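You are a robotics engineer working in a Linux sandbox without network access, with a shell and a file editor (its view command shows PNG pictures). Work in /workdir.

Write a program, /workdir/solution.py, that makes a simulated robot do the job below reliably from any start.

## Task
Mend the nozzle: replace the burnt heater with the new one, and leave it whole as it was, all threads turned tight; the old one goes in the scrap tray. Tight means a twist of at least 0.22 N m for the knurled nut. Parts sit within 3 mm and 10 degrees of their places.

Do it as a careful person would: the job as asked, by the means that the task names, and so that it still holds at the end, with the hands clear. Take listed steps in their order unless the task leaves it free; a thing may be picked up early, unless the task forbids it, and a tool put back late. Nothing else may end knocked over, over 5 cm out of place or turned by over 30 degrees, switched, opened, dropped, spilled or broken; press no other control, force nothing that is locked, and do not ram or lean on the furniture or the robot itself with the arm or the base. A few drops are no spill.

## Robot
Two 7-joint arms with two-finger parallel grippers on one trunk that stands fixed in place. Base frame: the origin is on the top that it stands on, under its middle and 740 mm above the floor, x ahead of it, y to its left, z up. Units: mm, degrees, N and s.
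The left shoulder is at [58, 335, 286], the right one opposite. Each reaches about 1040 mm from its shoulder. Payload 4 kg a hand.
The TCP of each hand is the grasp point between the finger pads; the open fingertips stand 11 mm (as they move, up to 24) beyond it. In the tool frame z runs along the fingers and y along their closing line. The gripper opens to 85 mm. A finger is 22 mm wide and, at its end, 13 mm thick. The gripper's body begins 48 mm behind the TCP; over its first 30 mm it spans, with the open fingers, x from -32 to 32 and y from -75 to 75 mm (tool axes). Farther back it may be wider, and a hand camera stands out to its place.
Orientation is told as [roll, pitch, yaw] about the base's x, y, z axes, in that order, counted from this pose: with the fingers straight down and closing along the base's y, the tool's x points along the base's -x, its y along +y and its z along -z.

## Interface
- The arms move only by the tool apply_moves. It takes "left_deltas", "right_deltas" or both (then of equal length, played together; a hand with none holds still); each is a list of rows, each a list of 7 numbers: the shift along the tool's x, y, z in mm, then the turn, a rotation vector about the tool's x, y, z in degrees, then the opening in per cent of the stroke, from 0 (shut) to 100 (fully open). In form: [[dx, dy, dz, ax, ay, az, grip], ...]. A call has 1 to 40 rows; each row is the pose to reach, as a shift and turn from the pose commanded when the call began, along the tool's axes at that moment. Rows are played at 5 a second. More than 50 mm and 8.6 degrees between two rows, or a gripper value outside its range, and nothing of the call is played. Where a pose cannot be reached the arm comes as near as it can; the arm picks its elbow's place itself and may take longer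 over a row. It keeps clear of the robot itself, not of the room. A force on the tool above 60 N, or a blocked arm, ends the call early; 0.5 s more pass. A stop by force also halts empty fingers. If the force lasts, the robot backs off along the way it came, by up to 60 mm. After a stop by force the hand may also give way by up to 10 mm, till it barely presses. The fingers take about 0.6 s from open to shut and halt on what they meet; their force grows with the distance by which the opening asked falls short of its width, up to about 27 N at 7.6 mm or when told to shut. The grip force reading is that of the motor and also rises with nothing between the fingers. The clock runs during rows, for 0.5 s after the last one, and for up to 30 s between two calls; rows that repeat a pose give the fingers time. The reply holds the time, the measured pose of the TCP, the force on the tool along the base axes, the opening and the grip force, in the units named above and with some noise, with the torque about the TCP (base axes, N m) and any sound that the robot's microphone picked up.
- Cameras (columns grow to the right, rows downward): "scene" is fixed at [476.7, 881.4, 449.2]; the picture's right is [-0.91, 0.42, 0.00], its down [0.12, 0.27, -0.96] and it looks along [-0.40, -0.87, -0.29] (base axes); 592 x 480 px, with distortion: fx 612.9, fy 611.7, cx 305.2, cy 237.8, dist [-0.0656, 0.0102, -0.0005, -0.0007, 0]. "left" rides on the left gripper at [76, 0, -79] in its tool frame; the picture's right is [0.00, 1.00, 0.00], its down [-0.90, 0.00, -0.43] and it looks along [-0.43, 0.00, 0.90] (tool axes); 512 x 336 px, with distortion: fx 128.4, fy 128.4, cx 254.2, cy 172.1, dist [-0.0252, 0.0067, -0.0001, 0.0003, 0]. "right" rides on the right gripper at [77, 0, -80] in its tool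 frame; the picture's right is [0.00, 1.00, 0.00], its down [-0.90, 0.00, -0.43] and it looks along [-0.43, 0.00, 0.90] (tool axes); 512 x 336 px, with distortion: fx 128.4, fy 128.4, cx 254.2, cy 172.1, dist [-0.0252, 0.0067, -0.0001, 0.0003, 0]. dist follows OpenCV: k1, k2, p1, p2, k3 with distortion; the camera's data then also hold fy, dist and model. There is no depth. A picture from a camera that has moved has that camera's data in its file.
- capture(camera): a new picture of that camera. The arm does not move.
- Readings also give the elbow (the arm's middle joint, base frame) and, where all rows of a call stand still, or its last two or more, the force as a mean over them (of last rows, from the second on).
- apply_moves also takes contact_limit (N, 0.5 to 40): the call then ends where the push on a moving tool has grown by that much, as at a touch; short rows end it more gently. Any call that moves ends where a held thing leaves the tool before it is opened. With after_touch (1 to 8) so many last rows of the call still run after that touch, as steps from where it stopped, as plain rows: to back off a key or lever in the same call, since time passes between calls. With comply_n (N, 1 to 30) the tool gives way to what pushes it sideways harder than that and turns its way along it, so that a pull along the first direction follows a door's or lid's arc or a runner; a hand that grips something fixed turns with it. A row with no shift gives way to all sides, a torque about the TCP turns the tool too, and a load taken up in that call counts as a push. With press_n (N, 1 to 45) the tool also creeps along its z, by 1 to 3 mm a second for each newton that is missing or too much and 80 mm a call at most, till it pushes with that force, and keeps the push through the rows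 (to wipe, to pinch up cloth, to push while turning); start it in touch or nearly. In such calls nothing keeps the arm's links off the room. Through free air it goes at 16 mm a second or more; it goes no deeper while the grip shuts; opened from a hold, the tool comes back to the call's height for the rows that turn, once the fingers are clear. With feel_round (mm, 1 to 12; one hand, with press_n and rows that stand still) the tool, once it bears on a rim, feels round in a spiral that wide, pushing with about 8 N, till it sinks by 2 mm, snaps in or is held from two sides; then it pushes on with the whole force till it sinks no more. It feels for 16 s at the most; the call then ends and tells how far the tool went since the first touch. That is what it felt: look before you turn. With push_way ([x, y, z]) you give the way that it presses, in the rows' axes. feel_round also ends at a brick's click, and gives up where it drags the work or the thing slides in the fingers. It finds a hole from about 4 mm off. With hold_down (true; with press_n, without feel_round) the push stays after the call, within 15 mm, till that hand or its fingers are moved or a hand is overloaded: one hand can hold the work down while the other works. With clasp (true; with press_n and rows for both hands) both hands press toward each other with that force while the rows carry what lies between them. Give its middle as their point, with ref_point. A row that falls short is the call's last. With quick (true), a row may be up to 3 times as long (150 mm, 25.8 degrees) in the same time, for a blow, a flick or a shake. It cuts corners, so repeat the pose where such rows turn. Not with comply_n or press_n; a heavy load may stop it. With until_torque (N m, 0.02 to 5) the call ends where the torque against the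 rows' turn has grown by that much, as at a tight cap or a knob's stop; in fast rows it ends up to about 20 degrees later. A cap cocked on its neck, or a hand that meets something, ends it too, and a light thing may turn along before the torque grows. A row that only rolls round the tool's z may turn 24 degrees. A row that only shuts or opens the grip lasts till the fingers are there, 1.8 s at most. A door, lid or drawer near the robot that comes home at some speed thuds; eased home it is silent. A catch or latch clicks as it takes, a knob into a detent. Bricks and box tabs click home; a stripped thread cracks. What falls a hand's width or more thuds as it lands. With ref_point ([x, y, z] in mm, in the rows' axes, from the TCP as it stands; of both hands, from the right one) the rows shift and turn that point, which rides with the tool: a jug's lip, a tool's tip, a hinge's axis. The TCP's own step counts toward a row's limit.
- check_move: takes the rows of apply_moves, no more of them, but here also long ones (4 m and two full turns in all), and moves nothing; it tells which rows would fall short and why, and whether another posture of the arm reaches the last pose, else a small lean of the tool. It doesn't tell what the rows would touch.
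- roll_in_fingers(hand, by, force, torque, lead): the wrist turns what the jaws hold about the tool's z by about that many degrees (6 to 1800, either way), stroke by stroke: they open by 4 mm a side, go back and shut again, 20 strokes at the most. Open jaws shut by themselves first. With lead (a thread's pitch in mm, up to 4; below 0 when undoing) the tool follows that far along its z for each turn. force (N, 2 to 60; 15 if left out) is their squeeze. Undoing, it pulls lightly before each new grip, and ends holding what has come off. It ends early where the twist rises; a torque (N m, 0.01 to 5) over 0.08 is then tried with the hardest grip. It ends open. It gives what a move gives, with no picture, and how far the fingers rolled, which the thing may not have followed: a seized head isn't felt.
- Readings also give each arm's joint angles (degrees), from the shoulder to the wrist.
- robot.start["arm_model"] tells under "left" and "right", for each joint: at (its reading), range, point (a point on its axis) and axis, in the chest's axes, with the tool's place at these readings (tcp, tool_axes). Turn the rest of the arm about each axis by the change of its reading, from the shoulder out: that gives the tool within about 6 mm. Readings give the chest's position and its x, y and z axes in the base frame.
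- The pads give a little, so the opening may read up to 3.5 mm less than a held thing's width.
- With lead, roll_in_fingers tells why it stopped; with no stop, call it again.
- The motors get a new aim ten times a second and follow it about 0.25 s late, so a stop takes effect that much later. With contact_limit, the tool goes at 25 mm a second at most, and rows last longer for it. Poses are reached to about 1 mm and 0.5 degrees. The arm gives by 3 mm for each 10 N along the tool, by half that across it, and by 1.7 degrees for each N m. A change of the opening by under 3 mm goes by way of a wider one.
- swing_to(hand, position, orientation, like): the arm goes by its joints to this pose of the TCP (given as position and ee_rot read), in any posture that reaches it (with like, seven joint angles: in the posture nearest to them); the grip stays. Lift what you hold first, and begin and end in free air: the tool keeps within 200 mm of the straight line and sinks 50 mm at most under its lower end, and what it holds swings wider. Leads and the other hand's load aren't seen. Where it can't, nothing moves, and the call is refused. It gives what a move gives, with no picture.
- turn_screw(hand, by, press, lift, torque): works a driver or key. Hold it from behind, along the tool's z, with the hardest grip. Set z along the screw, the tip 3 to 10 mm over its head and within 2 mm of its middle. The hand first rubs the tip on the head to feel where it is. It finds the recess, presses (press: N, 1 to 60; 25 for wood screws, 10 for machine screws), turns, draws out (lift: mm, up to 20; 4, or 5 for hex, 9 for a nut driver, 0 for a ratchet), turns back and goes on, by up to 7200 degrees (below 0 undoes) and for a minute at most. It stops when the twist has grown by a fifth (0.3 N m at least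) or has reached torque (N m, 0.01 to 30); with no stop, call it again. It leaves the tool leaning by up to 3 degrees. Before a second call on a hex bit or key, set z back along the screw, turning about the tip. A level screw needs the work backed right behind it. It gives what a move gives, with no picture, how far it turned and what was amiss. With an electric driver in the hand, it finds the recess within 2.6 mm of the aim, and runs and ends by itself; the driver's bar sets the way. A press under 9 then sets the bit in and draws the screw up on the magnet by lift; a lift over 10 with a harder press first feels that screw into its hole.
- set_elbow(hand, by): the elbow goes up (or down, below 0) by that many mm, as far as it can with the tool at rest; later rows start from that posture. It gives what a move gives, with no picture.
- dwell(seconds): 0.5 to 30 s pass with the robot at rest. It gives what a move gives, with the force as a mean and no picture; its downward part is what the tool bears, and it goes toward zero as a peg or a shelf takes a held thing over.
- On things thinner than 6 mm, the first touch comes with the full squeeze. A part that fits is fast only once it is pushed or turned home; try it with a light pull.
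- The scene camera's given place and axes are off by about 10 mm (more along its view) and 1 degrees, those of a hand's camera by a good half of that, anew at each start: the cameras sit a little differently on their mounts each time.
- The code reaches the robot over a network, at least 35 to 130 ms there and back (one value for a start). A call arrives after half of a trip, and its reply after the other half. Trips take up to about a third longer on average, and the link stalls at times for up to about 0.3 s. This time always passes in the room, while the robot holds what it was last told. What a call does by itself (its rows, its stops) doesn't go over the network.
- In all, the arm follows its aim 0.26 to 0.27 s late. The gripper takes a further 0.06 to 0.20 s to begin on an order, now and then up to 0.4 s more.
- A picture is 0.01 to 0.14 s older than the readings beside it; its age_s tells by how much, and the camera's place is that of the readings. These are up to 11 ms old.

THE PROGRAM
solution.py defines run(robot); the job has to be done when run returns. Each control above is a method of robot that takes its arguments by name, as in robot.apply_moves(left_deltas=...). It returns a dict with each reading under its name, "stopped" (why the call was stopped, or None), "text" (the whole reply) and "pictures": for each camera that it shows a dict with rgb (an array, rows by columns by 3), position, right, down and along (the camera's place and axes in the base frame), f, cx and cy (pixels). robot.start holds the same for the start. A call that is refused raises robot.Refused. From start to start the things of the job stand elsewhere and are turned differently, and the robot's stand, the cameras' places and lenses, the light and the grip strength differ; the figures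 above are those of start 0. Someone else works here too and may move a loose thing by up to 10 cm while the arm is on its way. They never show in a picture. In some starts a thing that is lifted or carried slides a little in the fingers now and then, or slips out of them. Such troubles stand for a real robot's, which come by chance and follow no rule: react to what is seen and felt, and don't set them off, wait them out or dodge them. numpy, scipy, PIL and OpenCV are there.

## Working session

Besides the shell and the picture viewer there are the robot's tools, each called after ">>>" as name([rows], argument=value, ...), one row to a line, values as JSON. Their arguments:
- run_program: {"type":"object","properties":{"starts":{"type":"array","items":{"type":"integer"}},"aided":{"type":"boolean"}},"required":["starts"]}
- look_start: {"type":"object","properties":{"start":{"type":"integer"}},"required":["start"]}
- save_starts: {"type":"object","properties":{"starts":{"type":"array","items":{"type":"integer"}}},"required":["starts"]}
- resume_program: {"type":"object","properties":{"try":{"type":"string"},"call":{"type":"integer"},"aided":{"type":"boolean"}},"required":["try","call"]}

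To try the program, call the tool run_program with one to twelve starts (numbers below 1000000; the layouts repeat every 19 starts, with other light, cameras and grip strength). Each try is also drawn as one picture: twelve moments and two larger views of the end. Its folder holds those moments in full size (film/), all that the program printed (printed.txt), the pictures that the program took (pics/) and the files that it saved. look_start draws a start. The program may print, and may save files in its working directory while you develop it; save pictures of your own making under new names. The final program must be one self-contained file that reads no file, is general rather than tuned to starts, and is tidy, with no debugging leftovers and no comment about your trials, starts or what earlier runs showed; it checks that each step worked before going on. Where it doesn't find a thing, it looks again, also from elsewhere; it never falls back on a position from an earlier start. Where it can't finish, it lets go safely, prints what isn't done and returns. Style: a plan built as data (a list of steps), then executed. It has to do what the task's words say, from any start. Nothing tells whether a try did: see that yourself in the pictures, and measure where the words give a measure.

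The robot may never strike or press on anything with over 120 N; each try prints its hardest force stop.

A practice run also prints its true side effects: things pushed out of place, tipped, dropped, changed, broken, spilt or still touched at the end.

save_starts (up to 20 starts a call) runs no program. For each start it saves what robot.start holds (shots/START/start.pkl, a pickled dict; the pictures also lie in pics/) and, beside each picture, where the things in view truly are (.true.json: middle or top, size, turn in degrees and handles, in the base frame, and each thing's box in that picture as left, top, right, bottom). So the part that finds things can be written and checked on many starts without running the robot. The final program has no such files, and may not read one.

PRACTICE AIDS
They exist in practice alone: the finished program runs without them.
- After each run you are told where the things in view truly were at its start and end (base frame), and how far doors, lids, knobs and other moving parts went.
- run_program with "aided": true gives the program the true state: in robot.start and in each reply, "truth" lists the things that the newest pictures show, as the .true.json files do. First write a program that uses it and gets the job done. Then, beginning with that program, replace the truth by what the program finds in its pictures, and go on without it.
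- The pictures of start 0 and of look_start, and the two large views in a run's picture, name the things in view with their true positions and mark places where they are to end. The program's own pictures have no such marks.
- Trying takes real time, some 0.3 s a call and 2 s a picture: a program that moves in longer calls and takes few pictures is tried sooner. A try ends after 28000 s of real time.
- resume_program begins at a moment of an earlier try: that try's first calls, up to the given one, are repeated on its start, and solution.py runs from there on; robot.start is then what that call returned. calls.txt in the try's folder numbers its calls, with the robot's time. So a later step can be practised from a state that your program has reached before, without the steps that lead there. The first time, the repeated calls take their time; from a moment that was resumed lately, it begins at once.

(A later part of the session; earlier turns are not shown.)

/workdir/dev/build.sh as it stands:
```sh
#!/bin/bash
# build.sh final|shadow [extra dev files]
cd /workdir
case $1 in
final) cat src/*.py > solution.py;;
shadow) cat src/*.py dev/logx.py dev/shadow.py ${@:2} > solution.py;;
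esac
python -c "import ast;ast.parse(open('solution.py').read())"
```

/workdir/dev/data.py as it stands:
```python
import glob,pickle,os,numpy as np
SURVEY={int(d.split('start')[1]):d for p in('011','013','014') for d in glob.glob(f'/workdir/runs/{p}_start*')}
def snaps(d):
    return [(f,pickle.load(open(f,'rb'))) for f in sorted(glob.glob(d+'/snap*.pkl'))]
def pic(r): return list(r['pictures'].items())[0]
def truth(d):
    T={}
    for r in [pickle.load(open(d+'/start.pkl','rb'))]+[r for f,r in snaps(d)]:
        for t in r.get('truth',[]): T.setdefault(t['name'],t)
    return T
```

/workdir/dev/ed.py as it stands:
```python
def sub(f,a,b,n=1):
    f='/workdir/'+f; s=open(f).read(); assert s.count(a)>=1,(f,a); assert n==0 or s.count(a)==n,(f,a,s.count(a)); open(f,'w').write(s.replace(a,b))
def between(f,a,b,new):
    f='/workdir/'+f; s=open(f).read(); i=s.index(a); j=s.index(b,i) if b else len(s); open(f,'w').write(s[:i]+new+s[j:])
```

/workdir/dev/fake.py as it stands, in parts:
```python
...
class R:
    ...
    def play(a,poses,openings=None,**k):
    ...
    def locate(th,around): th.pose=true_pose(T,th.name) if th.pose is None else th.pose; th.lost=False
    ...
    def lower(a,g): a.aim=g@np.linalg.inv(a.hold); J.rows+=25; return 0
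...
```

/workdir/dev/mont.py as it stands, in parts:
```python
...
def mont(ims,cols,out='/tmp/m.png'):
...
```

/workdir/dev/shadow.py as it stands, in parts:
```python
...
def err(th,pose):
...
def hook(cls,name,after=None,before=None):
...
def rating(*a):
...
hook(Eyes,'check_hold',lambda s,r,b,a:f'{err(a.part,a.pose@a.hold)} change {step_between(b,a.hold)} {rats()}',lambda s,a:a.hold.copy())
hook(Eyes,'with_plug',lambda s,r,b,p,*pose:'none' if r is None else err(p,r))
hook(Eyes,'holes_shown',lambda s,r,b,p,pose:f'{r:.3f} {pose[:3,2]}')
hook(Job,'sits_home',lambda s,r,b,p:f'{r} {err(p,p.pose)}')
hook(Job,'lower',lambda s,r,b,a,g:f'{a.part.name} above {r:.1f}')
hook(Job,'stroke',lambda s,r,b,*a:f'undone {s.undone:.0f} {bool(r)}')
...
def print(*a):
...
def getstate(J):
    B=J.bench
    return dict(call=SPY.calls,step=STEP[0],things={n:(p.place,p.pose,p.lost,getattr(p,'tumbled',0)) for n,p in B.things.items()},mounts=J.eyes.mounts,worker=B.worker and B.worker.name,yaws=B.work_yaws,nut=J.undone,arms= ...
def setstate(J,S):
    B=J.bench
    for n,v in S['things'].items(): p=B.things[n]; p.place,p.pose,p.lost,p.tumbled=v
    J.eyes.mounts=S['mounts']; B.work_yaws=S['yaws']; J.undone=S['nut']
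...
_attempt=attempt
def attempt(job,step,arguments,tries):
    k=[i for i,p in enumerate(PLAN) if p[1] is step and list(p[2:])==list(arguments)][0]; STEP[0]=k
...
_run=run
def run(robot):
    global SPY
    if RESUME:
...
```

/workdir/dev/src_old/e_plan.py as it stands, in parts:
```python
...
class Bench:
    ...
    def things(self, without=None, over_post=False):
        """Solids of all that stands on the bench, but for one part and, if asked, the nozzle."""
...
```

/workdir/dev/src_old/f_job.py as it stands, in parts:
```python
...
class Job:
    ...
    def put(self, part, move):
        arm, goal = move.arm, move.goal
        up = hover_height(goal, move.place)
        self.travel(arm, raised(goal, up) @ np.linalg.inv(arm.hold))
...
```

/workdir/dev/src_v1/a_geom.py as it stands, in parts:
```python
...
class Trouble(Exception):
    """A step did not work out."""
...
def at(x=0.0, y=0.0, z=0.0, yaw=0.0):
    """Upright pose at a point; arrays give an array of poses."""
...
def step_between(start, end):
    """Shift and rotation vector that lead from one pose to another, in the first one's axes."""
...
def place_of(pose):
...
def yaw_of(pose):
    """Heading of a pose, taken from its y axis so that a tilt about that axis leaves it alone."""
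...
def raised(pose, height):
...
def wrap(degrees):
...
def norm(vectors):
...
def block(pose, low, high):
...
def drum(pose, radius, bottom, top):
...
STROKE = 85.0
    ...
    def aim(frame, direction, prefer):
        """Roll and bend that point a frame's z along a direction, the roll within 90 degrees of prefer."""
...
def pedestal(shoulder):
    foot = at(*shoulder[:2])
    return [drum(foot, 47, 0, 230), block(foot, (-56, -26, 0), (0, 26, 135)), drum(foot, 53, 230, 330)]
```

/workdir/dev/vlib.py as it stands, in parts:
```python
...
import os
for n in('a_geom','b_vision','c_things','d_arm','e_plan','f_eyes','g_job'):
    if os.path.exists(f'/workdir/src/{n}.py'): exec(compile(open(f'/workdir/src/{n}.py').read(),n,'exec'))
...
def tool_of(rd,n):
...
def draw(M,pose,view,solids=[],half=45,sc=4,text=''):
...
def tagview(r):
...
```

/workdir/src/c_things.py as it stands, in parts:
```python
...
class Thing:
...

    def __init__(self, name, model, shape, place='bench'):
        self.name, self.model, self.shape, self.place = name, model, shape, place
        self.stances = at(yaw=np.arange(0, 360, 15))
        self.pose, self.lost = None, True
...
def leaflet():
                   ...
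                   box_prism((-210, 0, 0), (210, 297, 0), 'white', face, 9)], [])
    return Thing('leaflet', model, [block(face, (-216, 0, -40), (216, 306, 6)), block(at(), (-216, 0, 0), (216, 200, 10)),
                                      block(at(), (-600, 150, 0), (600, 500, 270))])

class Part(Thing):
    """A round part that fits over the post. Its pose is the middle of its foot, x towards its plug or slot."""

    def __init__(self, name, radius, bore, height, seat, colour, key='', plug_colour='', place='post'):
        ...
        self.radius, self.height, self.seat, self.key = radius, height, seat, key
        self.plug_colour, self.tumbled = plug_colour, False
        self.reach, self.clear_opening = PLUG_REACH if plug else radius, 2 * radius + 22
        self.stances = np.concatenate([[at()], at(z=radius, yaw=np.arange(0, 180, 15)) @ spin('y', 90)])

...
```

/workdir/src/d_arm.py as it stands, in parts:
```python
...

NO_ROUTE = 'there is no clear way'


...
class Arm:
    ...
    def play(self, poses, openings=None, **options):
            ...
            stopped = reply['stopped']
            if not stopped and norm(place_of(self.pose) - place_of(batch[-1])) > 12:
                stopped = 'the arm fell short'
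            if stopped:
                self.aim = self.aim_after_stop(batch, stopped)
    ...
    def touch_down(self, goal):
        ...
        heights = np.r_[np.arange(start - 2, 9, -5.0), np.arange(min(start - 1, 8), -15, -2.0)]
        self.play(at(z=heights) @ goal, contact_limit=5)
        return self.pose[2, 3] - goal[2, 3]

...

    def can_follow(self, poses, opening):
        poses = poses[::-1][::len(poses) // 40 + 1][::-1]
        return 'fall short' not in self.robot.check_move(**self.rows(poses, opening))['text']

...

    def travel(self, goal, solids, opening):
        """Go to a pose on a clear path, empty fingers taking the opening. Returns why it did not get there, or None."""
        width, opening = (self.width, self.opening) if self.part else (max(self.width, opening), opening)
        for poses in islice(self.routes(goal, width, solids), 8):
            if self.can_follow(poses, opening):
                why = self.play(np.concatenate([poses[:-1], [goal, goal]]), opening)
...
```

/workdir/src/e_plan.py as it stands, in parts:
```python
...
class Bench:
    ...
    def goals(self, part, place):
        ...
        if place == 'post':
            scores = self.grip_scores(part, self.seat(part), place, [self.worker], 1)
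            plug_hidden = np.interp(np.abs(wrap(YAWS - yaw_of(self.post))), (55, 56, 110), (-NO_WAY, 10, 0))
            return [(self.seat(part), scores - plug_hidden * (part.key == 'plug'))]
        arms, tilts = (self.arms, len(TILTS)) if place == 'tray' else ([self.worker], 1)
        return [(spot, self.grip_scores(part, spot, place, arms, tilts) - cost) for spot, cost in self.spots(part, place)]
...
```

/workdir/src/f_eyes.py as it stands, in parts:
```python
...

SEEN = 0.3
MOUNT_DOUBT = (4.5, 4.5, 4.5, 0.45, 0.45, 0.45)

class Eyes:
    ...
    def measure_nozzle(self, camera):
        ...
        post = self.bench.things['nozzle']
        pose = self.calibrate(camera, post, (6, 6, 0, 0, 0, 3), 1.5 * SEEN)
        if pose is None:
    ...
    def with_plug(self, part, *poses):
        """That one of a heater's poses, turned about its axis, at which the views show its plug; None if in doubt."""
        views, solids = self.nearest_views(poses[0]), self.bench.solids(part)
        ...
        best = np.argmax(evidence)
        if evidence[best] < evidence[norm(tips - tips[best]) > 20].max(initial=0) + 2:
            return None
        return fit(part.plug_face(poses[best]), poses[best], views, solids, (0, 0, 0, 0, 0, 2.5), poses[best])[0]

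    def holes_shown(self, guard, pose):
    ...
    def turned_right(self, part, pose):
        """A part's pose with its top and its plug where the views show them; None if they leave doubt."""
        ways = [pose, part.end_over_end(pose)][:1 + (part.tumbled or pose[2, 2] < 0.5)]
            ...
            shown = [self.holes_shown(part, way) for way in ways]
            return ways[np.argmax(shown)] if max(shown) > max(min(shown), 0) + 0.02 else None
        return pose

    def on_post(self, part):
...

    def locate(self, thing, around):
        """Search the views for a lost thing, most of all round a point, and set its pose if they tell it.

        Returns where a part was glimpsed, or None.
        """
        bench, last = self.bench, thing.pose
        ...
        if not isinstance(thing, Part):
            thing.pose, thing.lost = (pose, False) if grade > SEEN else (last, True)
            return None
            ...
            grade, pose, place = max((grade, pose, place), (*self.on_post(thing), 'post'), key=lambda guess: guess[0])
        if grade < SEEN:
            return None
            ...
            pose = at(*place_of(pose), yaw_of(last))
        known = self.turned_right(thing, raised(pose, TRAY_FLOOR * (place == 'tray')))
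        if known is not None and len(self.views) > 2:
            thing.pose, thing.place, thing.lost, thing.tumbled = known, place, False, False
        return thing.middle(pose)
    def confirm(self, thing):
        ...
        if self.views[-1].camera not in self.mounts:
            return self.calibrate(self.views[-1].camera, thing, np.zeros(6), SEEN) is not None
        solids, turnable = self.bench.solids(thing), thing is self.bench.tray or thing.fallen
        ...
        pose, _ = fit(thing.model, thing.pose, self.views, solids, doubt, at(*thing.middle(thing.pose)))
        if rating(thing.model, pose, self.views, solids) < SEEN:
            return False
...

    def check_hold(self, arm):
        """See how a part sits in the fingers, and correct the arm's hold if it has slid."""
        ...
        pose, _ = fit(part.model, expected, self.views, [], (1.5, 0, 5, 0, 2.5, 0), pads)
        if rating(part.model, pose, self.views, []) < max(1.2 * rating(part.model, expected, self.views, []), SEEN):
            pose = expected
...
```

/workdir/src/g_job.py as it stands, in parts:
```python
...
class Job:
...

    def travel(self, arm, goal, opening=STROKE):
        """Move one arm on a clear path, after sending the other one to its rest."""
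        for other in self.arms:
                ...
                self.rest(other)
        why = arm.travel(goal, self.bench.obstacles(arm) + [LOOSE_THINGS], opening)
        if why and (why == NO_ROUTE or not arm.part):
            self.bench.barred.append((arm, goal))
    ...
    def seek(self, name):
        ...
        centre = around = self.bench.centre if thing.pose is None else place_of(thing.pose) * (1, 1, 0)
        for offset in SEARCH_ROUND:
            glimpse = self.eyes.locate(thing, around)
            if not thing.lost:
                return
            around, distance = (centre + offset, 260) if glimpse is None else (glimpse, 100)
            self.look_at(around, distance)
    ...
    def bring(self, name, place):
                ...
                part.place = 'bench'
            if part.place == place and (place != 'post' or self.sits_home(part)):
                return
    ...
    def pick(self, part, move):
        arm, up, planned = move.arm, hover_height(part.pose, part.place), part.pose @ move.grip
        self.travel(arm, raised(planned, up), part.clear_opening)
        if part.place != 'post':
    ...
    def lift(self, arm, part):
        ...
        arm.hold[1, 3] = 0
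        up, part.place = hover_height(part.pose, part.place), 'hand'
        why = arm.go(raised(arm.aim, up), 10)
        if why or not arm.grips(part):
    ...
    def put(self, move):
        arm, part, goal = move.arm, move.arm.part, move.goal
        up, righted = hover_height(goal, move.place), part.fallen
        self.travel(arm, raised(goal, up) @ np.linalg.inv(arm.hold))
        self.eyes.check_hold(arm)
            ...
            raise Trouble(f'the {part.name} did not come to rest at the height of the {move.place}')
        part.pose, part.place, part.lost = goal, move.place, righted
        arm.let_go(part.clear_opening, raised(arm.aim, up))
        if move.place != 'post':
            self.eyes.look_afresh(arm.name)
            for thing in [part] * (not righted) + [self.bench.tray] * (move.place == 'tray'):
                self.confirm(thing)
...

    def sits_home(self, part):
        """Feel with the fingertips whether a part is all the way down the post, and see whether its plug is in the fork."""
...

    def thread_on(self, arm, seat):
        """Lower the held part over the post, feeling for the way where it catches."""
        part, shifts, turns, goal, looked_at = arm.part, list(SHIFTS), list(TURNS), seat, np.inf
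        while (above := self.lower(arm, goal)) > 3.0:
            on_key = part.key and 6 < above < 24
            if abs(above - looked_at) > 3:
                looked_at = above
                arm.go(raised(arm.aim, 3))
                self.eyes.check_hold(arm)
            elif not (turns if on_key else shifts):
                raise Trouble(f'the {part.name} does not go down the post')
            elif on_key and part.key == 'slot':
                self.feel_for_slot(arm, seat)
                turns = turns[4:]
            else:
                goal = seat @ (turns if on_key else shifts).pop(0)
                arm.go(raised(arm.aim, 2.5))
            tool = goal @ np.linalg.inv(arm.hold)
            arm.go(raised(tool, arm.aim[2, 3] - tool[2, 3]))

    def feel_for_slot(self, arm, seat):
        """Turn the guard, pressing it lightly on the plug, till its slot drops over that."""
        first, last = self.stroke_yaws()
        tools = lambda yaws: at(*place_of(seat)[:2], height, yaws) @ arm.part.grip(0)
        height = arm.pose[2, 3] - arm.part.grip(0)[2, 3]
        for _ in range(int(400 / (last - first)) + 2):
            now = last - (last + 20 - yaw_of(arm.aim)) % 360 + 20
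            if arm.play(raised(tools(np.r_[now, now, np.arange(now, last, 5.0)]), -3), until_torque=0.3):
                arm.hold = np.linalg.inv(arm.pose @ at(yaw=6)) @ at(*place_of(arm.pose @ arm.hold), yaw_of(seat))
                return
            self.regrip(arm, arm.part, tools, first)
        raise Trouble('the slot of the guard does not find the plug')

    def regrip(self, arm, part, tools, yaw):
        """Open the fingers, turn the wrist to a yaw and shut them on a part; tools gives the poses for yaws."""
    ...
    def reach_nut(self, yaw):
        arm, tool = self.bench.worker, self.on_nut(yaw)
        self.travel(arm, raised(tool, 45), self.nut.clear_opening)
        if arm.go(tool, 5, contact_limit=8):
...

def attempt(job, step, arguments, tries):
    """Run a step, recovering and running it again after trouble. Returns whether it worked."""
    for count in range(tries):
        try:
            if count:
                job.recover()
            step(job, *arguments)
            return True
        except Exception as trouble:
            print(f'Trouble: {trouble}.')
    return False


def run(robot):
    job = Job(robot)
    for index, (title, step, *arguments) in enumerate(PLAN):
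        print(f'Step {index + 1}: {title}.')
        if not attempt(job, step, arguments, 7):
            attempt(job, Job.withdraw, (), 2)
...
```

```bash
cd /workdir && export OMP_NUM_THREADS=1 && cat > dev/plugs.py <<'E'
exec(open('/workdir/dev/vlib.py').read())
ims=[]
for d in sorted(glob.glob('/workdir/runs/02[3-9]*')+glob.glob('/workdir/runs/03*')):
    for f,r in snaps(d):
        t=r['tag']
        if not t or not t['fresh']: continue
        th=t['things']['new heater']; held=[h for h in t['hold'].values() if h[0]=='new heater']
        if 'heater' not in r['known'] or th[1] is None: continue
        P=tpose(r['known']['heater'],things_of_the_job()['new heater']); v=tagview(r); tool=tool_of(r['readings'],v.camera)
        if norm(place_of(P-tool)[:2])>60 or r['known']['heater'].get('tilt',0)>10 or t['things']['guard'][0]=='post' : continue
        if not held and 'pick' not in t['why'] and 'put' not in t['why']: continue
        J=job_at(d,r); J.eyes.views=[v]; part=J.bench.things['new heater']
        if not held and th[0]=='post': continue
        q=J.eyes.with_plug(part,P); e='none' if q is None else '%.1f'%wrap(yaw_of(q)-yaw_of(P))
        im=draw(part.plug_face(P),P,v,[],40,3,f"{d[-7:]} {f[-13:-4]} {'held' if held else ''} {e} rel{wrap(yaw_of(P)-yaw_of(tool)):.0f}"); ims.append(im)
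print(len(ims)); mont(ims[:35],7)
E
python dev/plugs.py
```

```text
31
```

View /tmp/m.png

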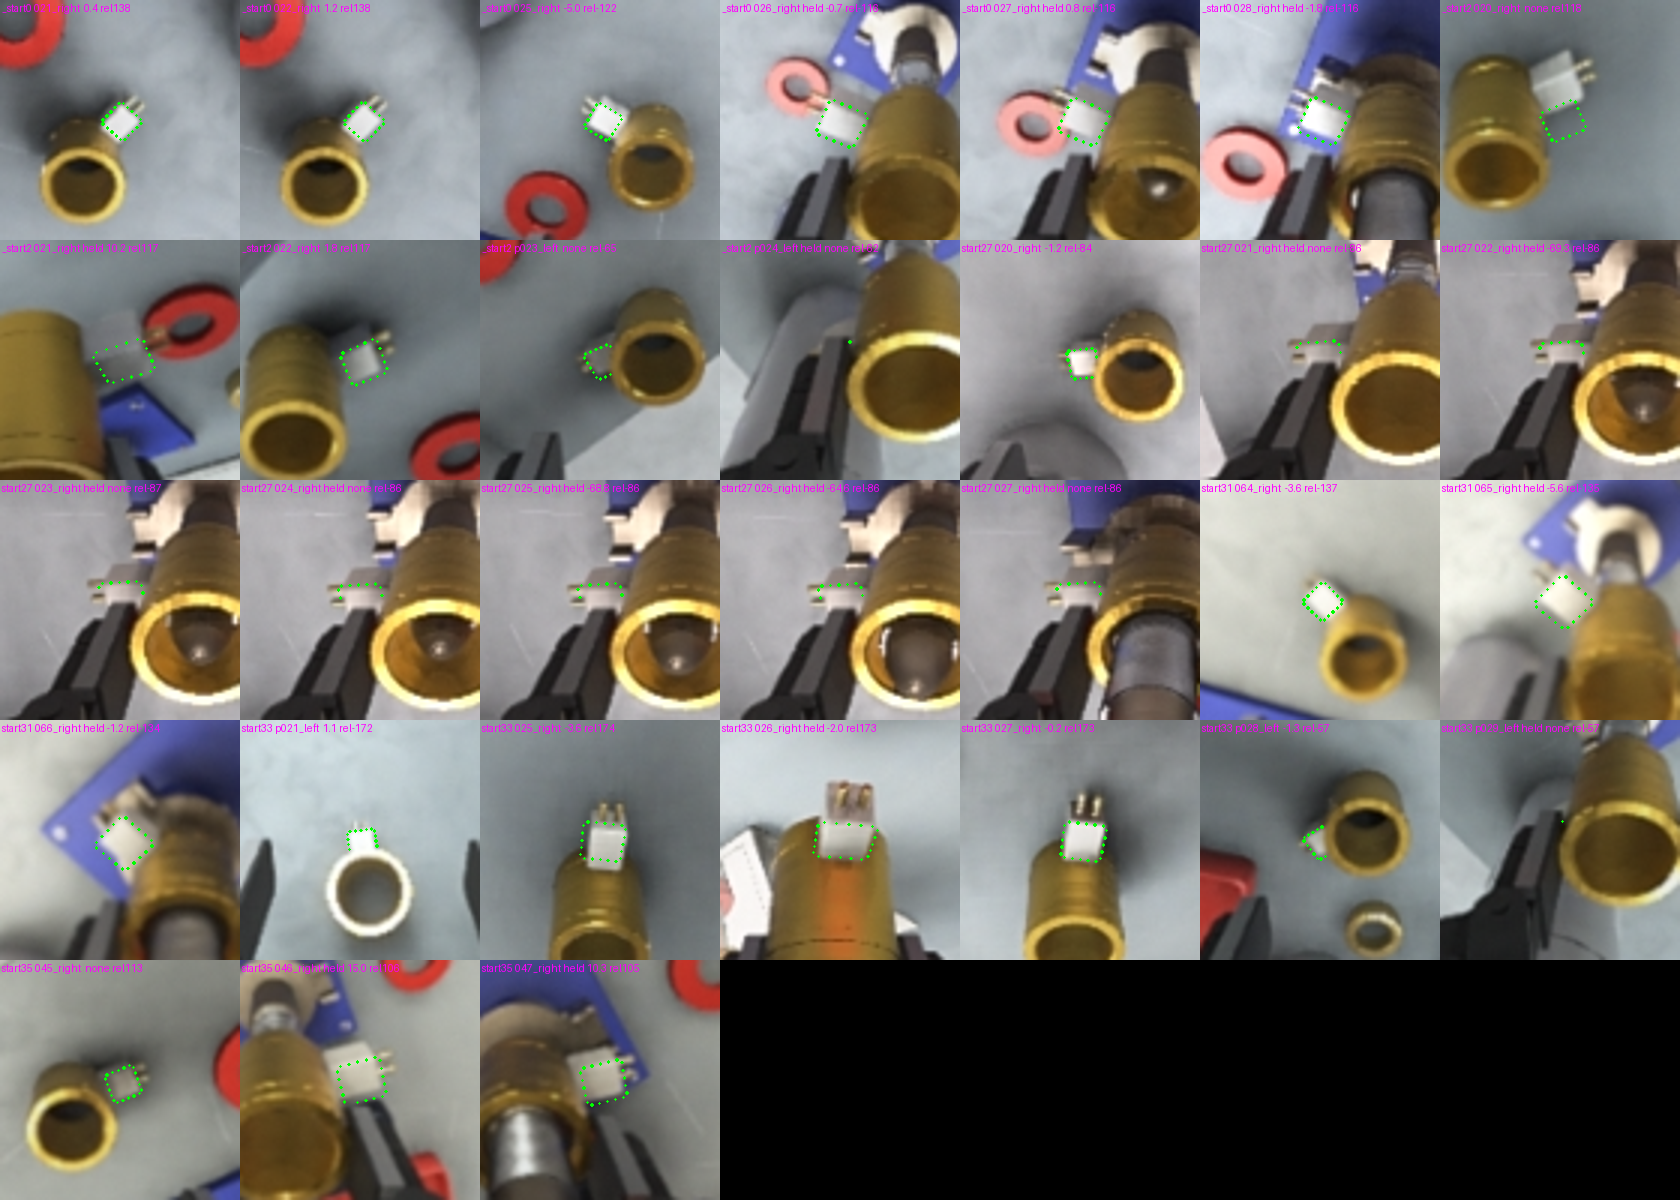

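```bash
cd /workdir && rm -rf dev/src_v2 && cp -r src dev/src_v2 && cat > /tmp/e1.py <<'E'
exec(open('/workdir/dev/ed.py').read())
A,B,C,D,E,F,G=('src/'+n+'.py' for n in('a_geom','b_vision','c_things','d_arm','e_plan','f_eyes','g_job'))
sub(A,"drum(foot, 53, 230, 330)]","drum(foot, 56, 230, 330)]")
# things
sub(C,'''    def __init__(self, name, model, shape, place='bench'):
        self.name, self.model, self.shape, self.place = name, model, shape, place
''','''    def __init__(self, name, model, shape, place='bench', clarity=0.3):
        self.name, self.model, self.shape, self.place = name, model, shape, place
        self.clarity = clarity  # the least rating at which it counts as seen
''')
between(C,"    return Thing('leaflet'","\n\nclass Part",'''    shape = [block(face, (-216, 0, -40), (216, 306, 6)), block(at(), (-216, 0, 0), (216, 200, 10)),
             block(at(), (-600, 150, 0), (600, 500, 270))]
    return Thing('leaflet', model, shape, clarity=0.21)
''')
sub(C,'''        self.plug_colour, self.tumbled = plug_colour, False
''','''        self.plug_colour, self.tumbled = plug_colour, False
        self.leeway = 6.0 if key == 'plug' or name == 'nut' else 11.0  # less than the height of its lowest catch
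''')
# arm
sub(D,'''            if not stopped and norm(place_of(self.pose) - place_of(batch[-1])) > 12:
                stopped = 'the arm fell short'
''','''            miss = step_between(batch[-1], self.pose)
            if not stopped and (norm(miss[:3]) > 5 or norm(miss[3:]) > 4):
                stopped = FELL_SHORT
''')
sub(D,"NO_ROUTE = 'there is no clear way'\n","NO_ROUTE, FELL_SHORT = 'there is no clear way', 'the arm fell short'\n")
sub(D,'''        self.play(at(z=heights) @ goal, contact_limit=5)
''','''        if self.play(at(z=heights) @ goal, contact_limit=5) == FELL_SHORT:
            raise Trouble(f'the {self.name} arm cannot go down there')
''')
sub(D,'''    def can_follow(self, poses, opening):
        poses = poses[::-1][::len(poses) // 40 + 1][::-1]
''','''    def can_follow(self, poses, opening, depth):
        """Whether the robot finds room for itself along the poses, and straight down from the last by a depth."""
        poses = [*poses[::-1][::len(poses) // 36 + 1][::-1], *raised(poses[-1], -depth * np.array([0.3, 0.6, 1]))]
''')
sub(D,'''    def travel(self, goal, solids, opening):
        """Go to a pose on a clear path, empty fingers taking the opening. Returns why it did not get there, or None."""
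''','''    def travel(self, goal, solids, opening, depth=0.0):
        """Go on a clear path to a pose from which the arm can go down by a depth; empty fingers take the opening.

        Returns why it did not get there, or None.
        """
''')
sub(D,"self.can_follow(poses, opening):","self.can_follow(poses, opening, depth):")
sub(D,"islice(self.routes(goal, width, solids), 8)","islice(self.routes(goal, width, solids), 6)")
# plan
sub(E,'''            scores = self.grip_scores(part, self.seat(part), place, [self.worker], 1)
            plug_hidden = np.interp(np.abs(wrap(YAWS - yaw_of(self.post))), (55, 56, 110), (-NO_WAY, 10, 0))
            return [(self.seat(part), scores - plug_hidden * (part.key == 'plug'))]
''','''            return [(self.seat(part), self.grip_scores(part, self.seat(part), place, [self.worker], 1))]
''')
# eyes
sub(F,"SEEN = 0.3\n","")
sub(F,"(6, 6, 0, 0, 0, 3), 1.5 * SEEN)","(6, 6, 0, 0, 0, 3), 1.5 * post.clarity)")
sub(F,"(pose, False) if grade > SEEN else","(pose, False) if grade > thing.clarity else")
sub(F,"if grade < SEEN:","if grade < thing.clarity:")
sub(F,"np.zeros(6), SEEN)","np.zeros(6), thing.clarity)")
sub(F,"thing.pose, thing.place, thing.lost, thing.tumbled = known, place, False, False","thing.pose, thing.place, thing.lost, thing.tumbled = known, place, False, place == 'post'")
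between(F,"        if rating(thing.model, pose, self.views, solids) < SEEN:","    def check_hold",'''        if rating(thing.model, pose, self.views, solids) < thing.clarity:
            return False
        thing.pose = pose
        return True

''')
between(F,"        if rating(part.model, pose, self.views, []) < max(",None,'''        before, after = (rating(part.model, way, self.views, []) for way in (expected, pose))
        if after > max(1.2 * before, part.clarity):
            arm.hold = np.linalg.inv(tool) @ pose
''')
# job
sub(G,'''    def travel(self, arm, goal, opening=STROKE):
        """Move one arm on a clear path, after sending the other one to its rest."""''','''    def travel(self, arm, goal, opening=STROKE, depth=0.0):
        """Move one arm to where it can go down by a depth, after sending the other one to its rest."""''')
sub(G,"[LOOSE_THINGS], opening)\n        if why and (why == NO_ROUTE or not arm.part):","[LOOSE_THINGS], opening, depth)\n        if why and (why in (NO_ROUTE, FELL_SHORT) or not arm.part):")
sub(G,"if part.place == place and (place != 'post' or self.sits_home(part)):","if part.place == place and not part.tumbled:")
sub(G,"self.travel(arm, raised(planned, up), part.clear_opening)","self.travel(arm, raised(planned, up), part.clear_opening, up)")
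sub(G,"self.travel(arm, raised(goal, up) @ np.linalg.inv(arm.hold))","self.travel(arm, raised(goal, up) @ np.linalg.inv(arm.hold), depth=up)")
sub(G,"up, righted = hover_height(goal, move.place), part.fallen","up = hover_height(goal, move.place)")
sub(G,'''        part.pose, part.place, part.lost = goal, move.place, righted
''','''        part.tumbled = part.tumbled and move.place != 'post'
        part.pose, part.place, part.lost = goal, move.place, part.fallen or part.tumbled
''')
sub(G,"[part] * (not righted)","[part] * (not part.lost)")
between(G,"    def sits_home(","    def feel_for_slot",'''    def thread_on(self, arm, seat):
        """Lower the held part over the post, feeling for the way where it catches."""
        part, shifts, turns, goal = arm.part, list(SHIFTS), list(TURNS), seat
        while (above := self.lower(arm, goal)) > part.leeway:
            on_key = part.key and above < 26
            if not (turns if on_key else shifts):
                raise Trouble(f'the {part.name} does not go down the post')
            if on_key and part.key == 'slot':
                self.feel_for_slot(arm, seat)
                turns = turns[4:]
            else:
                goal = seat @ (turns if on_key else shifts).pop(0)
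            arm.go(raised(arm.aim, 3))
            tool = goal @ np.linalg.inv(arm.hold)
            arm.go(raised(tool, arm.aim[2, 3] - tool[2, 3]))
        if part.key == 'plug':
            self.feel_fork(arm, goal)

    def feel_fork(self, arm, goal):
        """Turn the heater gently both ways to be sure that its plug is in the fork, and seat it in the middle."""
        def turned(angle, pose):
            return goal @ at(yaw=angle) @ np.linalg.inv(goal) @ pose

        arm.go(raised(arm.aim, 2))
        middle, stops = arm.aim, []
        for way in (1, -1):
            if not arm.play(turned(way * np.arange(0, 14.0), middle), until_torque=0.12):
                arm.part.tumbled = True
                raise Trouble('the plug of the heater is not in the fork')
            stops.append(wrap(yaw_of(arm.pose) - yaw_of(middle)))
            arm.go(middle)
        self.lower(arm, goal @ at(yaw=np.mean(stops)))

''')
sub(G,"self.travel(arm, raised(tool, 45), self.nut.clear_opening)","self.travel(arm, raised(tool, 45), self.nut.clear_opening, 45)")
between(G,"def attempt(","def run(",'''def attempt(job, step, arguments, tries):
    """Run a step, recovering and running it again after trouble. Returns whether it worked."""
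    job.bench.barred = []
    for count in range(tries):
        try:
            if count:
                (job.recover if count % 4 else job.withdraw)()
            step(job, *arguments)
            return True
        except Exception as trouble:
            print(f'Trouble: {trouble}.')
    return False


''')
sub(G,"arguments, 7)","arguments, 12)")
sub('dev/shadow.py',"hook(Job,'sits_home',lambda s,r,b,p:f'{r} {err(p,p.pose)}')\n","hook(Job,'feel_fork',lambda *a:'ok')\n")
E
python /tmp/e1.py && cat dev/fake.py && grep -n SEEN src/*.py
```

```text
# kinematic stand-in for the robot, with true poses for eyes: checks the job's logic and planning offline
exec(open('/workdir/dev/vlib.py').read())
TN={'scrap tray':'scrap tray','leaflet':'leaflet','nozzle':'knurled nut','new heater':'heater'}
def true_pose(T,n):
    t=T[TN[n]]
    if n=='scrap tray': return at(*t.get('top',t.get('centre'))[:2],0,t['yaw'])
    if n=='leaflet': return at(*t['centre'][:2],0,t['yaw'])@at(0,-96.5,0)
    return at(*t['centre'][:2],0,t['yaw']-90)@at(-11.5*(n=='new heater'))
class R:
    Refused=KeyError
def setup(s,verbose=False):
    d=SURVEY[s]; T=truth(d); r=R(); r.start=pickle.load(open(d+'/start.pkl','rb')); J=Job(r); J.rows=0; J.T=T
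    Arm.pose=property(lambda a:a.aim); Arm.width=property(lambda a:a.opening); Arm.grips=lambda a,p:True; Arm.can_follow=lambda *a:True
    def play(a,poses,openings=None,**k):
        a.rows(poses,0); a.aim=poses[-1]; J.rows+=len(poses)+2.5
        if openings is not None: a.opening=float(np.ravel(openings)[-1]) or 41.
        if 'until_torque' in k and J.undone<50: a.aim=poses[0]; return 'stop'
        if k.get('contact_limit')==5 and J.undone<1440: return 'stop'
    Arm.play=play; Arm.reading=lambda a,w,f=READING:np.array([0,0,999.]) if w=='elbow' else f(a,w)
    for a in J.arms: a.aim=a.rest_pose()
    E=J.eyes
    class V: pass
    def look(c):
        v=V(); a=[a for a in J.arms if a.name==c][0]; v.frame=a.aim@CAMERA; E.views.append(v)
        if verbose and len(E.views)>1: print('  look',c,tool_numbers(a.aim))
    E.look=look
    def locate(th,around): th.pose=true_pose(T,th.name) if th.pose is None else th.pose; th.lost=False
    E.locate=locate; E.confirm=lambda th:True; E.check_hold=lambda a:None; E.with_plug=lambda *a:None
    E.measure_nozzle=lambda c:E.mounts.update({c:0})
    def lower(a,g): a.aim=g@np.linalg.inv(a.hold); J.rows+=25; return 0
    J.lower=lower
    def td(a,g): a.aim=g; J.rows+=20; return 0
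    Arm.touch_down=td
    put=J.put
    def put2(m):
        if verbose or m.score<6 or m.arm is not J.bench.worker: print('  ',m.arm.part.name,m.place,m.arm.name,'%.0f'%m.score,tool_numbers(m.arm.aim),tool_numbers(m.goal@m.grip))
        put(m)
    J.put=put2
    return J,r
np.set_printoptions(precision=0)
POSE=Arm.pose; READING=Arm.reading
if __name__=='__main__':
  for s in (map(int,sys.argv[1:]) if sys.argv[1:] else sorted(SURVEY)):
    Arm.pose=POSE; J,r=setup(s,len(sys.argv)>1); t=time.time()
    for title,step,*args in PLAN[1:]:
        if not attempt(J,step,args,4): print('FAIL',title); break
    print(s,J.bench.worker.name,J.bench.work_yaws[[0,-1]],J.bench.centre[:2],'rows',J.rows,'%.0fs'%(time.time()-t),flush=True)
```

```bash
cd /workdir && grep -n "SEEN" src/*.py; diff -rq dev/src_v2 src; sed -n '/def put(/,/def feel_for_slot/p' src/g_job.py
```

```text
Files dev/src_v2/a_geom.py and src/a_geom.py differ
Files dev/src_v2/c_things.py and src/c_things.py differ
Files dev/src_v2/d_arm.py and src/d_arm.py differ
Files dev/src_v2/e_plan.py and src/e_plan.py differ
Files dev/src_v2/f_eyes.py and src/f_eyes.py differ
Files dev/src_v2/g_job.py and src/g_job.py differ
    def put(self, move):
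        arm, part, goal = move.arm, move.arm.part, move.goal
        up = hover_height(goal, move.place)
        self.travel(arm, raised(goal, up) @ np.linalg.inv(arm.hold), depth=up)
        self.eyes.check_hold(arm)
        if move.place == 'tray':
            self.confirm(self.bench.tray)
        arm.go(raised(goal, up) @ np.linalg.inv(arm.hold))
        if move.place == 'post':
            self.thread_on(arm, goal)
        elif abs(self.lower(arm, goal)) > 12:
            self.bench.bumps.append(drum(goal, part.radius, 0, 40))
            raise Trouble(f'the {part.name} did not come to rest at the height of the {move.place}')
        part.tumbled = part.tumbled and move.place != 'post'
        part.pose, part.place, part.lost = goal, move.place, part.fallen or part.tumbled
        arm.let_go(part.clear_opening, raised(arm.aim, up))
        if move.place != 'post':
            self.eyes.look_afresh(arm.name)
            for thing in [part] * (not part.lost) + [self.bench.tray] * (move.place == 'tray'):
                self.confirm(thing)

    def lower(self, arm, goal):
        """Lower the held part till it touches. Returns how far above the goal its foot then is."""
        above = arm.touch_down(goal @ np.linalg.inv(arm.hold))
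        if not arm.grips(arm.part):
            raise Trouble(f'the {arm.part.name} slipped out of the fingers')
        return above

    def thread_on(self, arm, seat):
        """Lower the held part over the post, feeling for the way where it catches."""
        part, shifts, turns, goal = arm.part, list(SHIFTS), list(TURNS), seat
        while (above := self.lower(arm, goal)) > part.leeway:
            on_key = part.key and above < 26
            if not (turns if on_key else shifts):
                raise Trouble(f'the {part.name} does not go down the post')
            if on_key and part.key == 'slot':
                self.feel_for_slot(arm, seat)
                turns = turns[4:]
            else:
                goal = seat @ (turns if on_key else shifts).pop(0)
            arm.go(raised(arm.aim, 3))
            tool = goal @ np.linalg.inv(arm.hold)
            arm.go(raised(tool, arm.aim[2, 3] - tool[2, 3]))
        if part.key == 'plug':
            self.feel_fork(arm, goal)

    def feel_fork(self, arm, goal):
        """Turn the heater gently both ways to be sure that its plug is in the fork, and seat it in the middle."""
        def turned(angle, pose):
            return goal @ at(yaw=angle) @ np.linalg.inv(goal) @ pose

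        arm.go(raised(arm.aim, 2))
        middle, stops = arm.aim, []
        for way in (1, -1):
            if not arm.play(turned(way * np.arange(0, 14.0), middle), until_torque=0.12):
                arm.part.tumbled = True
                raise Trouble('the plug of the heater is not in the fork')
            stops.append(wrap(yaw_of(arm.pose) - yaw_of(middle)))
            arm.go(middle)
        self.lower(arm, goal @ at(yaw=np.mean(stops)))

    def feel_for_slot(self, arm, seat):
```

```bash
cd /workdir && cat > /tmp/e2.py <<'E'
exec(open('/workdir/dev/ed.py').read())
A,B,C,D,E,F,G=('src/'+n+'.py' for n in('a_geom','b_vision','c_things','d_arm','e_plan','f_eyes','g_job'))
sub(C,"        self.plug_colour, self.tumbled = plug_colour, False\n","        self.plug_colour, self.seated, self.tumbled = plug_colour, place == 'post', False\n")
sub(F,"known, place, False, place == 'post'","pose, place, False, False")
sub(F,'''        """That one of a heater's poses, turned about its axis, at which the views show its plug; None if in doubt."""''',
'''        """That one of a heater's poses, turned about its axis, where the views show its plug, and whether surely."""''')
sub(F,'''        if evidence[best] < evidence[norm(tips - tips[best]) > 20].max(initial=0) + 2:
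            return None
        return fit(part.plug_face(poses[best]), poses[best], views, solids, (0, 0, 0, 0, 0, 2.5), poses[best])[0]
''','''        pose, _ = fit(part.plug_face(poses[best]), poses[best], views, solids, (0, 0, 0, 0, 0, 2.5), poses[best])
        return pose, evidence[best] > evidence[norm(tips - tips[best]) > 20].max(initial=0) + 2
''')
sub(F,'''where the views show them; None if they leave doubt."""''','''where the views show them, and whether they leave no doubt."""''')
sub(F,'''            return ways[np.argmax(shown)] if max(shown) > max(min(shown), 0) + 0.02 else None
        return pose
''','''            return ways[np.argmax(shown)], max(shown) > max(min(shown), 0) + 0.02
        return pose, True
''')
sub(F,'''    def locate(self, thing, around):
        """Search the views for a lost thing, most of all round a point, and set its pose if they tell it.

        Returns where a part was glimpsed, or None.
''','''    def locate(self, thing, around, insist):
        """Search the views for a lost thing, most of all round a point, and set its pose if they tell it.

        With insist, the likeliest way round will do for a part. Returns where a part was glimpsed, or None.
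''')
sub(F,'''        known = self.turned_right(thing, raised(pose, TRAY_FLOOR * (place == 'tray')))
        if known is not None and len(self.views) > 2:
''','''        pose, sure = self.turned_right(thing, raised(pose, TRAY_FLOOR * (place == 'tray')))
        if insist or (sure and len(self.views) > 2):
''')
sub(G,'''        for offset in SEARCH_ROUND:
            glimpse = self.eyes.locate(thing, around)
            if not thing.lost:
                return
''','''        glimpses = 0
        for offset in SEARCH_ROUND:
            glimpse = self.eyes.locate(thing, around, glimpses > 4)
            if not thing.lost:
                return
            glimpses += glimpse is not None
''')
sub(G,"if part.place == place and not part.tumbled:","if part.place == place and (part.seated or place != 'post'):")
sub(G,"        up, part.place = hover_height(part.pose, part.place), 'hand'\n","        up, part.place, part.seated = hover_height(part.pose, part.place), 'hand', False\n")
sub(G,'''        part.tumbled = part.tumbled and move.place != 'post'
        part.pose, part.place, part.lost = goal, move.place, part.fallen or part.tumbled
''','''        part.lost, part.seated = part.fallen or part.tumbled, move.place == 'post'
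        part.pose, part.place = goal, move.place
''')
sub(G,'''                raise Trouble(f'the {part.name} does not go down the post')''','''                part.tumbled = True
                raise Trouble(f'the {part.name} does not go down the post')''')
sub('dev/shadow.py',"hook(Eyes,'with_plug',lambda s,r,b,p,*pose:'none' if r is None else err(p,r))","hook(Eyes,'with_plug',lambda s,r,b,p,*pose:f'{r[1]} {err(p,r[0])}')")
sub('dev/shadow.py',"things={n:(p.place,p.pose,p.lost,getattr(p,'tumbled',0)) for n,p in B.things.items()},mounts=J.eyes.mounts","things={n:(p.place,p.pose,p.lost,getattr(p,'tumbled',0),getattr(p,'seated',0)) for n,p in B.things.items()},mounts=J.eyes.mounts")
sub('dev/shadow.py',"p.place,p.pose,p.lost,p.tumbled=v","p.place,p.pose,p.lost,p.tumbled,p.seated=(*v,v[0]=='post')[:5]")
sub('dev/fake.py',"def locate(th,around):","def locate(th,around,insist):")
sub('dev/fake.py',"    J.lower=lower\n","    J.lower=lower; J.feel_fork=lambda *a:None\n")
E
python /tmp/e2.py && export OMP_NUM_THREADS=1 && python dev/fake.py 2>&1 | tail -60
```

```text
0 right [130. 390.] [ 80. 100.] rows 2013.5 2s
1 left [330. 590.] [ 170. -150.] rows 2000.5 2s
   new heater bench right -10 [  64. -503.  127.   70.  -30.] [ -15. -173.   57.  -40.  -30.]
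2 left [160. 240.] [ 170. -250.] rows 2600.0 8s
3 left [160. 240.] [ 170. -250.] rows 2332.0 5s
4 left [330. 590.] [ 170. -150.] rows 1974.5 3s
5 left [330. 590.] [ 170. -150.] rows 1987.5 3s
6 right [130. 390.] [130. 150.] rows 2042.5 3s
7 right [130. 390.] [130. 100.] rows 1985.5 3s
   new heater post right 3 [ 114.   18.  129. -140.   -0.] [170. 250. 109. -96.  -0.]
8 right [120. 200.] [170. 250.] rows 2276.0 4s
9 right [120. 200.] [170. 250.] rows 2374.0 4s
10 right [130. 390.] [ 80. 100.] rows 1997.5 2s
   new heater post left 3 [  97. -226.  129. -150.   -0.] [ 120. -100.  109.   74.   -0.]
11 left [330. 590.] [ 120. -100.] rows 2018.5 2s
12 right [140. 400.] [ 80. 150.] rows 1970.5 2s
13 right [120. 260.] [130. 200.] rows 2179.0 3s
   new heater bench left -8 [ 143. -530.  125.   60.   45.] [ 247. -102.   55.  150.   45.]
14 left [160. 240.] [ 170. -250.] rows 2604.0 7s
15 left [330. 590.] [ 120. -100.] rows 1946.5 2s
16 right [130. 390.] [ 30. 100.] rows 2046.5 7s
17 left [330. 590.] [ 120. -100.] rows 1936.5 2s
18 left [340. 600.] [ 230. -250.] rows 1984.5 3s
```

```bash
cd /workdir && bash dev/build.sh shadow
```

```text
(no output)
```

>>> run_program(starts=[1,27,33,37], aided=true)

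```text
start 1: the program ran to its end; ended at 720 s after 237 calls; force stops 0; side effects: none; picture: runs/026_start1/film.png
truly, at the start (base frame, mm): heater middle [197.0, -363.0, 25.0], turned -19.0 degrees; heat guard middle [170.0, -150.0, 80.0], turned -90.0 degrees; clamp ring middle [170.0, -150.0, 115.0], turned -90.0 degrees; knurled nut middle [170.0, -150.0, 126.0], turned -90.0 degrees; burnt heater middle [158.0, -150.0, 75.0], turned -90.0 degrees; scrap tray top [150.0, 130.0, 4.0], turned -93.0 degrees; leaflet middle [411.0, -65.0, 133.0], turned -91.0 degrees
truly, at the end (base frame, mm): heat guard middle [170.0, -149.0, 80.0], turned -89.0 degrees; clamp ring middle [170.0, -149.0, 114.0], turned -82.0 degrees; knurled nut middle [170.0, -150.0, 126.0], turned 113.0 degrees; burnt heater middle [141.0, 134.0, 29.0], turned -90.0 degrees; scrap tray top [150.0, 130.0, 4.0], turned -93.0 degrees
Trouble: the burnt heater did not come up: stopped in row 12 (left hand): the arm was blocked (hand on somethi
Trouble: the left arm did not get there: there is no clear way.
Trouble: the ring did not come up: None.
The nozzle is mended.

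start 27: the program ran to its end; ended at 608 s after 261 calls; force stops 0; side effects: none; picture: runs/026_start27/film.png
truly, at the start (base frame, mm): heater middle [106.0, 26.0, 25.0], turned -134.0 degrees; heat guard middle [170.0, 250.0, 80.0], turned -90.0 degrees; clamp ring middle [170.0, 250.0, 115.0], turned -90.0 degrees; knurled nut middle [170.0, 250.0, 126.0], turned -90.0 degrees; burnt heater middle [158.0, 250.0, 75.0], turned -90.0 degrees; scrap tray top [150.0, 530.0, 4.0], turned -93.0 degrees; leaflet middle [494.0, 342.0, 133.0], turned -74.0 degrees; resin remover can middle [595.0, 630.0, 91.0], turned -78.0 degrees; scrap tray middle [150.0, 530.0, 15.0], turned -93.0 degrees
truly, at the end (base frame, mm): heat guard middle [170.0, 251.0, 80.0], turned -87.0 degrees; clamp ring middle [170.0, 249.0, 114.0], turned -96.0 degrees; knurled nut middle [170.0, 250.0, 126.0], turned -71.0 degrees; burnt heater middle [139.0, 532.0, 29.0], turned -90.0 degrees; scrap tray top [150.0, 530.0, 4.0], turned -93.0 degrees
Trouble: the right arm did not get there: there is no clear way.
The nozzle is mended.

start 33: the program ran to its end; ended at 659 s after 329 calls; force stops 0; side effects: none; picture: runs/026_start33/film.png
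truly, at the start (base frame, mm): heater middle [135.0, -548.0, 25.0], turned -22.0 degrees; heat guard middle [170.0, -250.0, 80.0], turned -90.0 degrees; clamp ring middle [170.0, -250.0, 115.0], turned -90.0 degrees; knurled nut middle [170.0, -250.0, 126.0], turned -90.0 degrees; burnt heater middle [158.0, -250.0, 75.0], turned -90.0 degrees; scrap tray top [150.0, 30.0, 4.0], turned -93.0 degrees; leaflet middle [383.0, -387.0, 133.0], turned -87.0 degrees; resin remover can middle [595.0, 130.0, 91.0], turned -78.0 degrees
truly, at the end (base frame, mm): heater middle [158.0, -250.0, 75.0], turned -90.0 degrees; heat guard middle [13.0, -177.0, 30.0], turned -60.0 degrees; clamp ring middle [85.0, -140.0, 5.0], turned -99.0 degrees; knurled nut middle [170.0, -128.0, 8.0], turned -60.0 degrees; burnt heater middle [139.0, 31.0, 29.0], turned -91.0 degrees; scrap tray top [150.0, 30.0, 4.0], turned -93.0 degrees
Trouble: the left arm did not get there: there is no clear way.
Trouble: the left arm did not get there: the arm fell short.
Trouble: the left arm cannot get out of the way.
Not done: refit the heat guard; refit the clamp ring; screw the nut on tight; take the hands away.

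start 37: the program ran to its end; ended at 485 s after 189 calls; force stops 0; side effects: none; picture: runs/026_start37/film.png
truly, at the start (base frame, mm): heater middle [354.0, 26.0, 25.0], turned 2.0 degrees; heat guard middle [230.0, -250.0, 80.0], turned 90.0 degrees; clamp ring middle [230.0, -250.0, 115.0], turned 90.0 degrees; knurled nut middle [230.0, -250.0, 126.0], turned 90.0 degrees; burnt heater middle [242.0, -250.0, 75.0], turned 90.0 degrees; scrap tray top [250.0, -530.0, 4.0], turned 87.0 degrees; scrap tray middle [250.0, -530.0, 15.0], turned 87.0 degrees
truly, at the end (base frame, mm): heater middle [242.0, -250.0, 75.0], turned 89.0 degrees; heat guard middle [230.0, -251.0, 80.0], turned 86.0 degrees; clamp ring middle [229.0, -249.0, 114.0], turned 90.0 degrees; knurled nut middle [230.0, -250.0, 126.0], turned 110.0 degrees; burnt heater middle [261.0, -508.0, 29.0], turned 95.0 degrees; scrap tray top [250.0, -530.0, 4.0], turned 87.0 degrees; resin remover can middle [-195.0, -630.0, 91.0], turned 102.0 degrees
The nozzle is mended.
```

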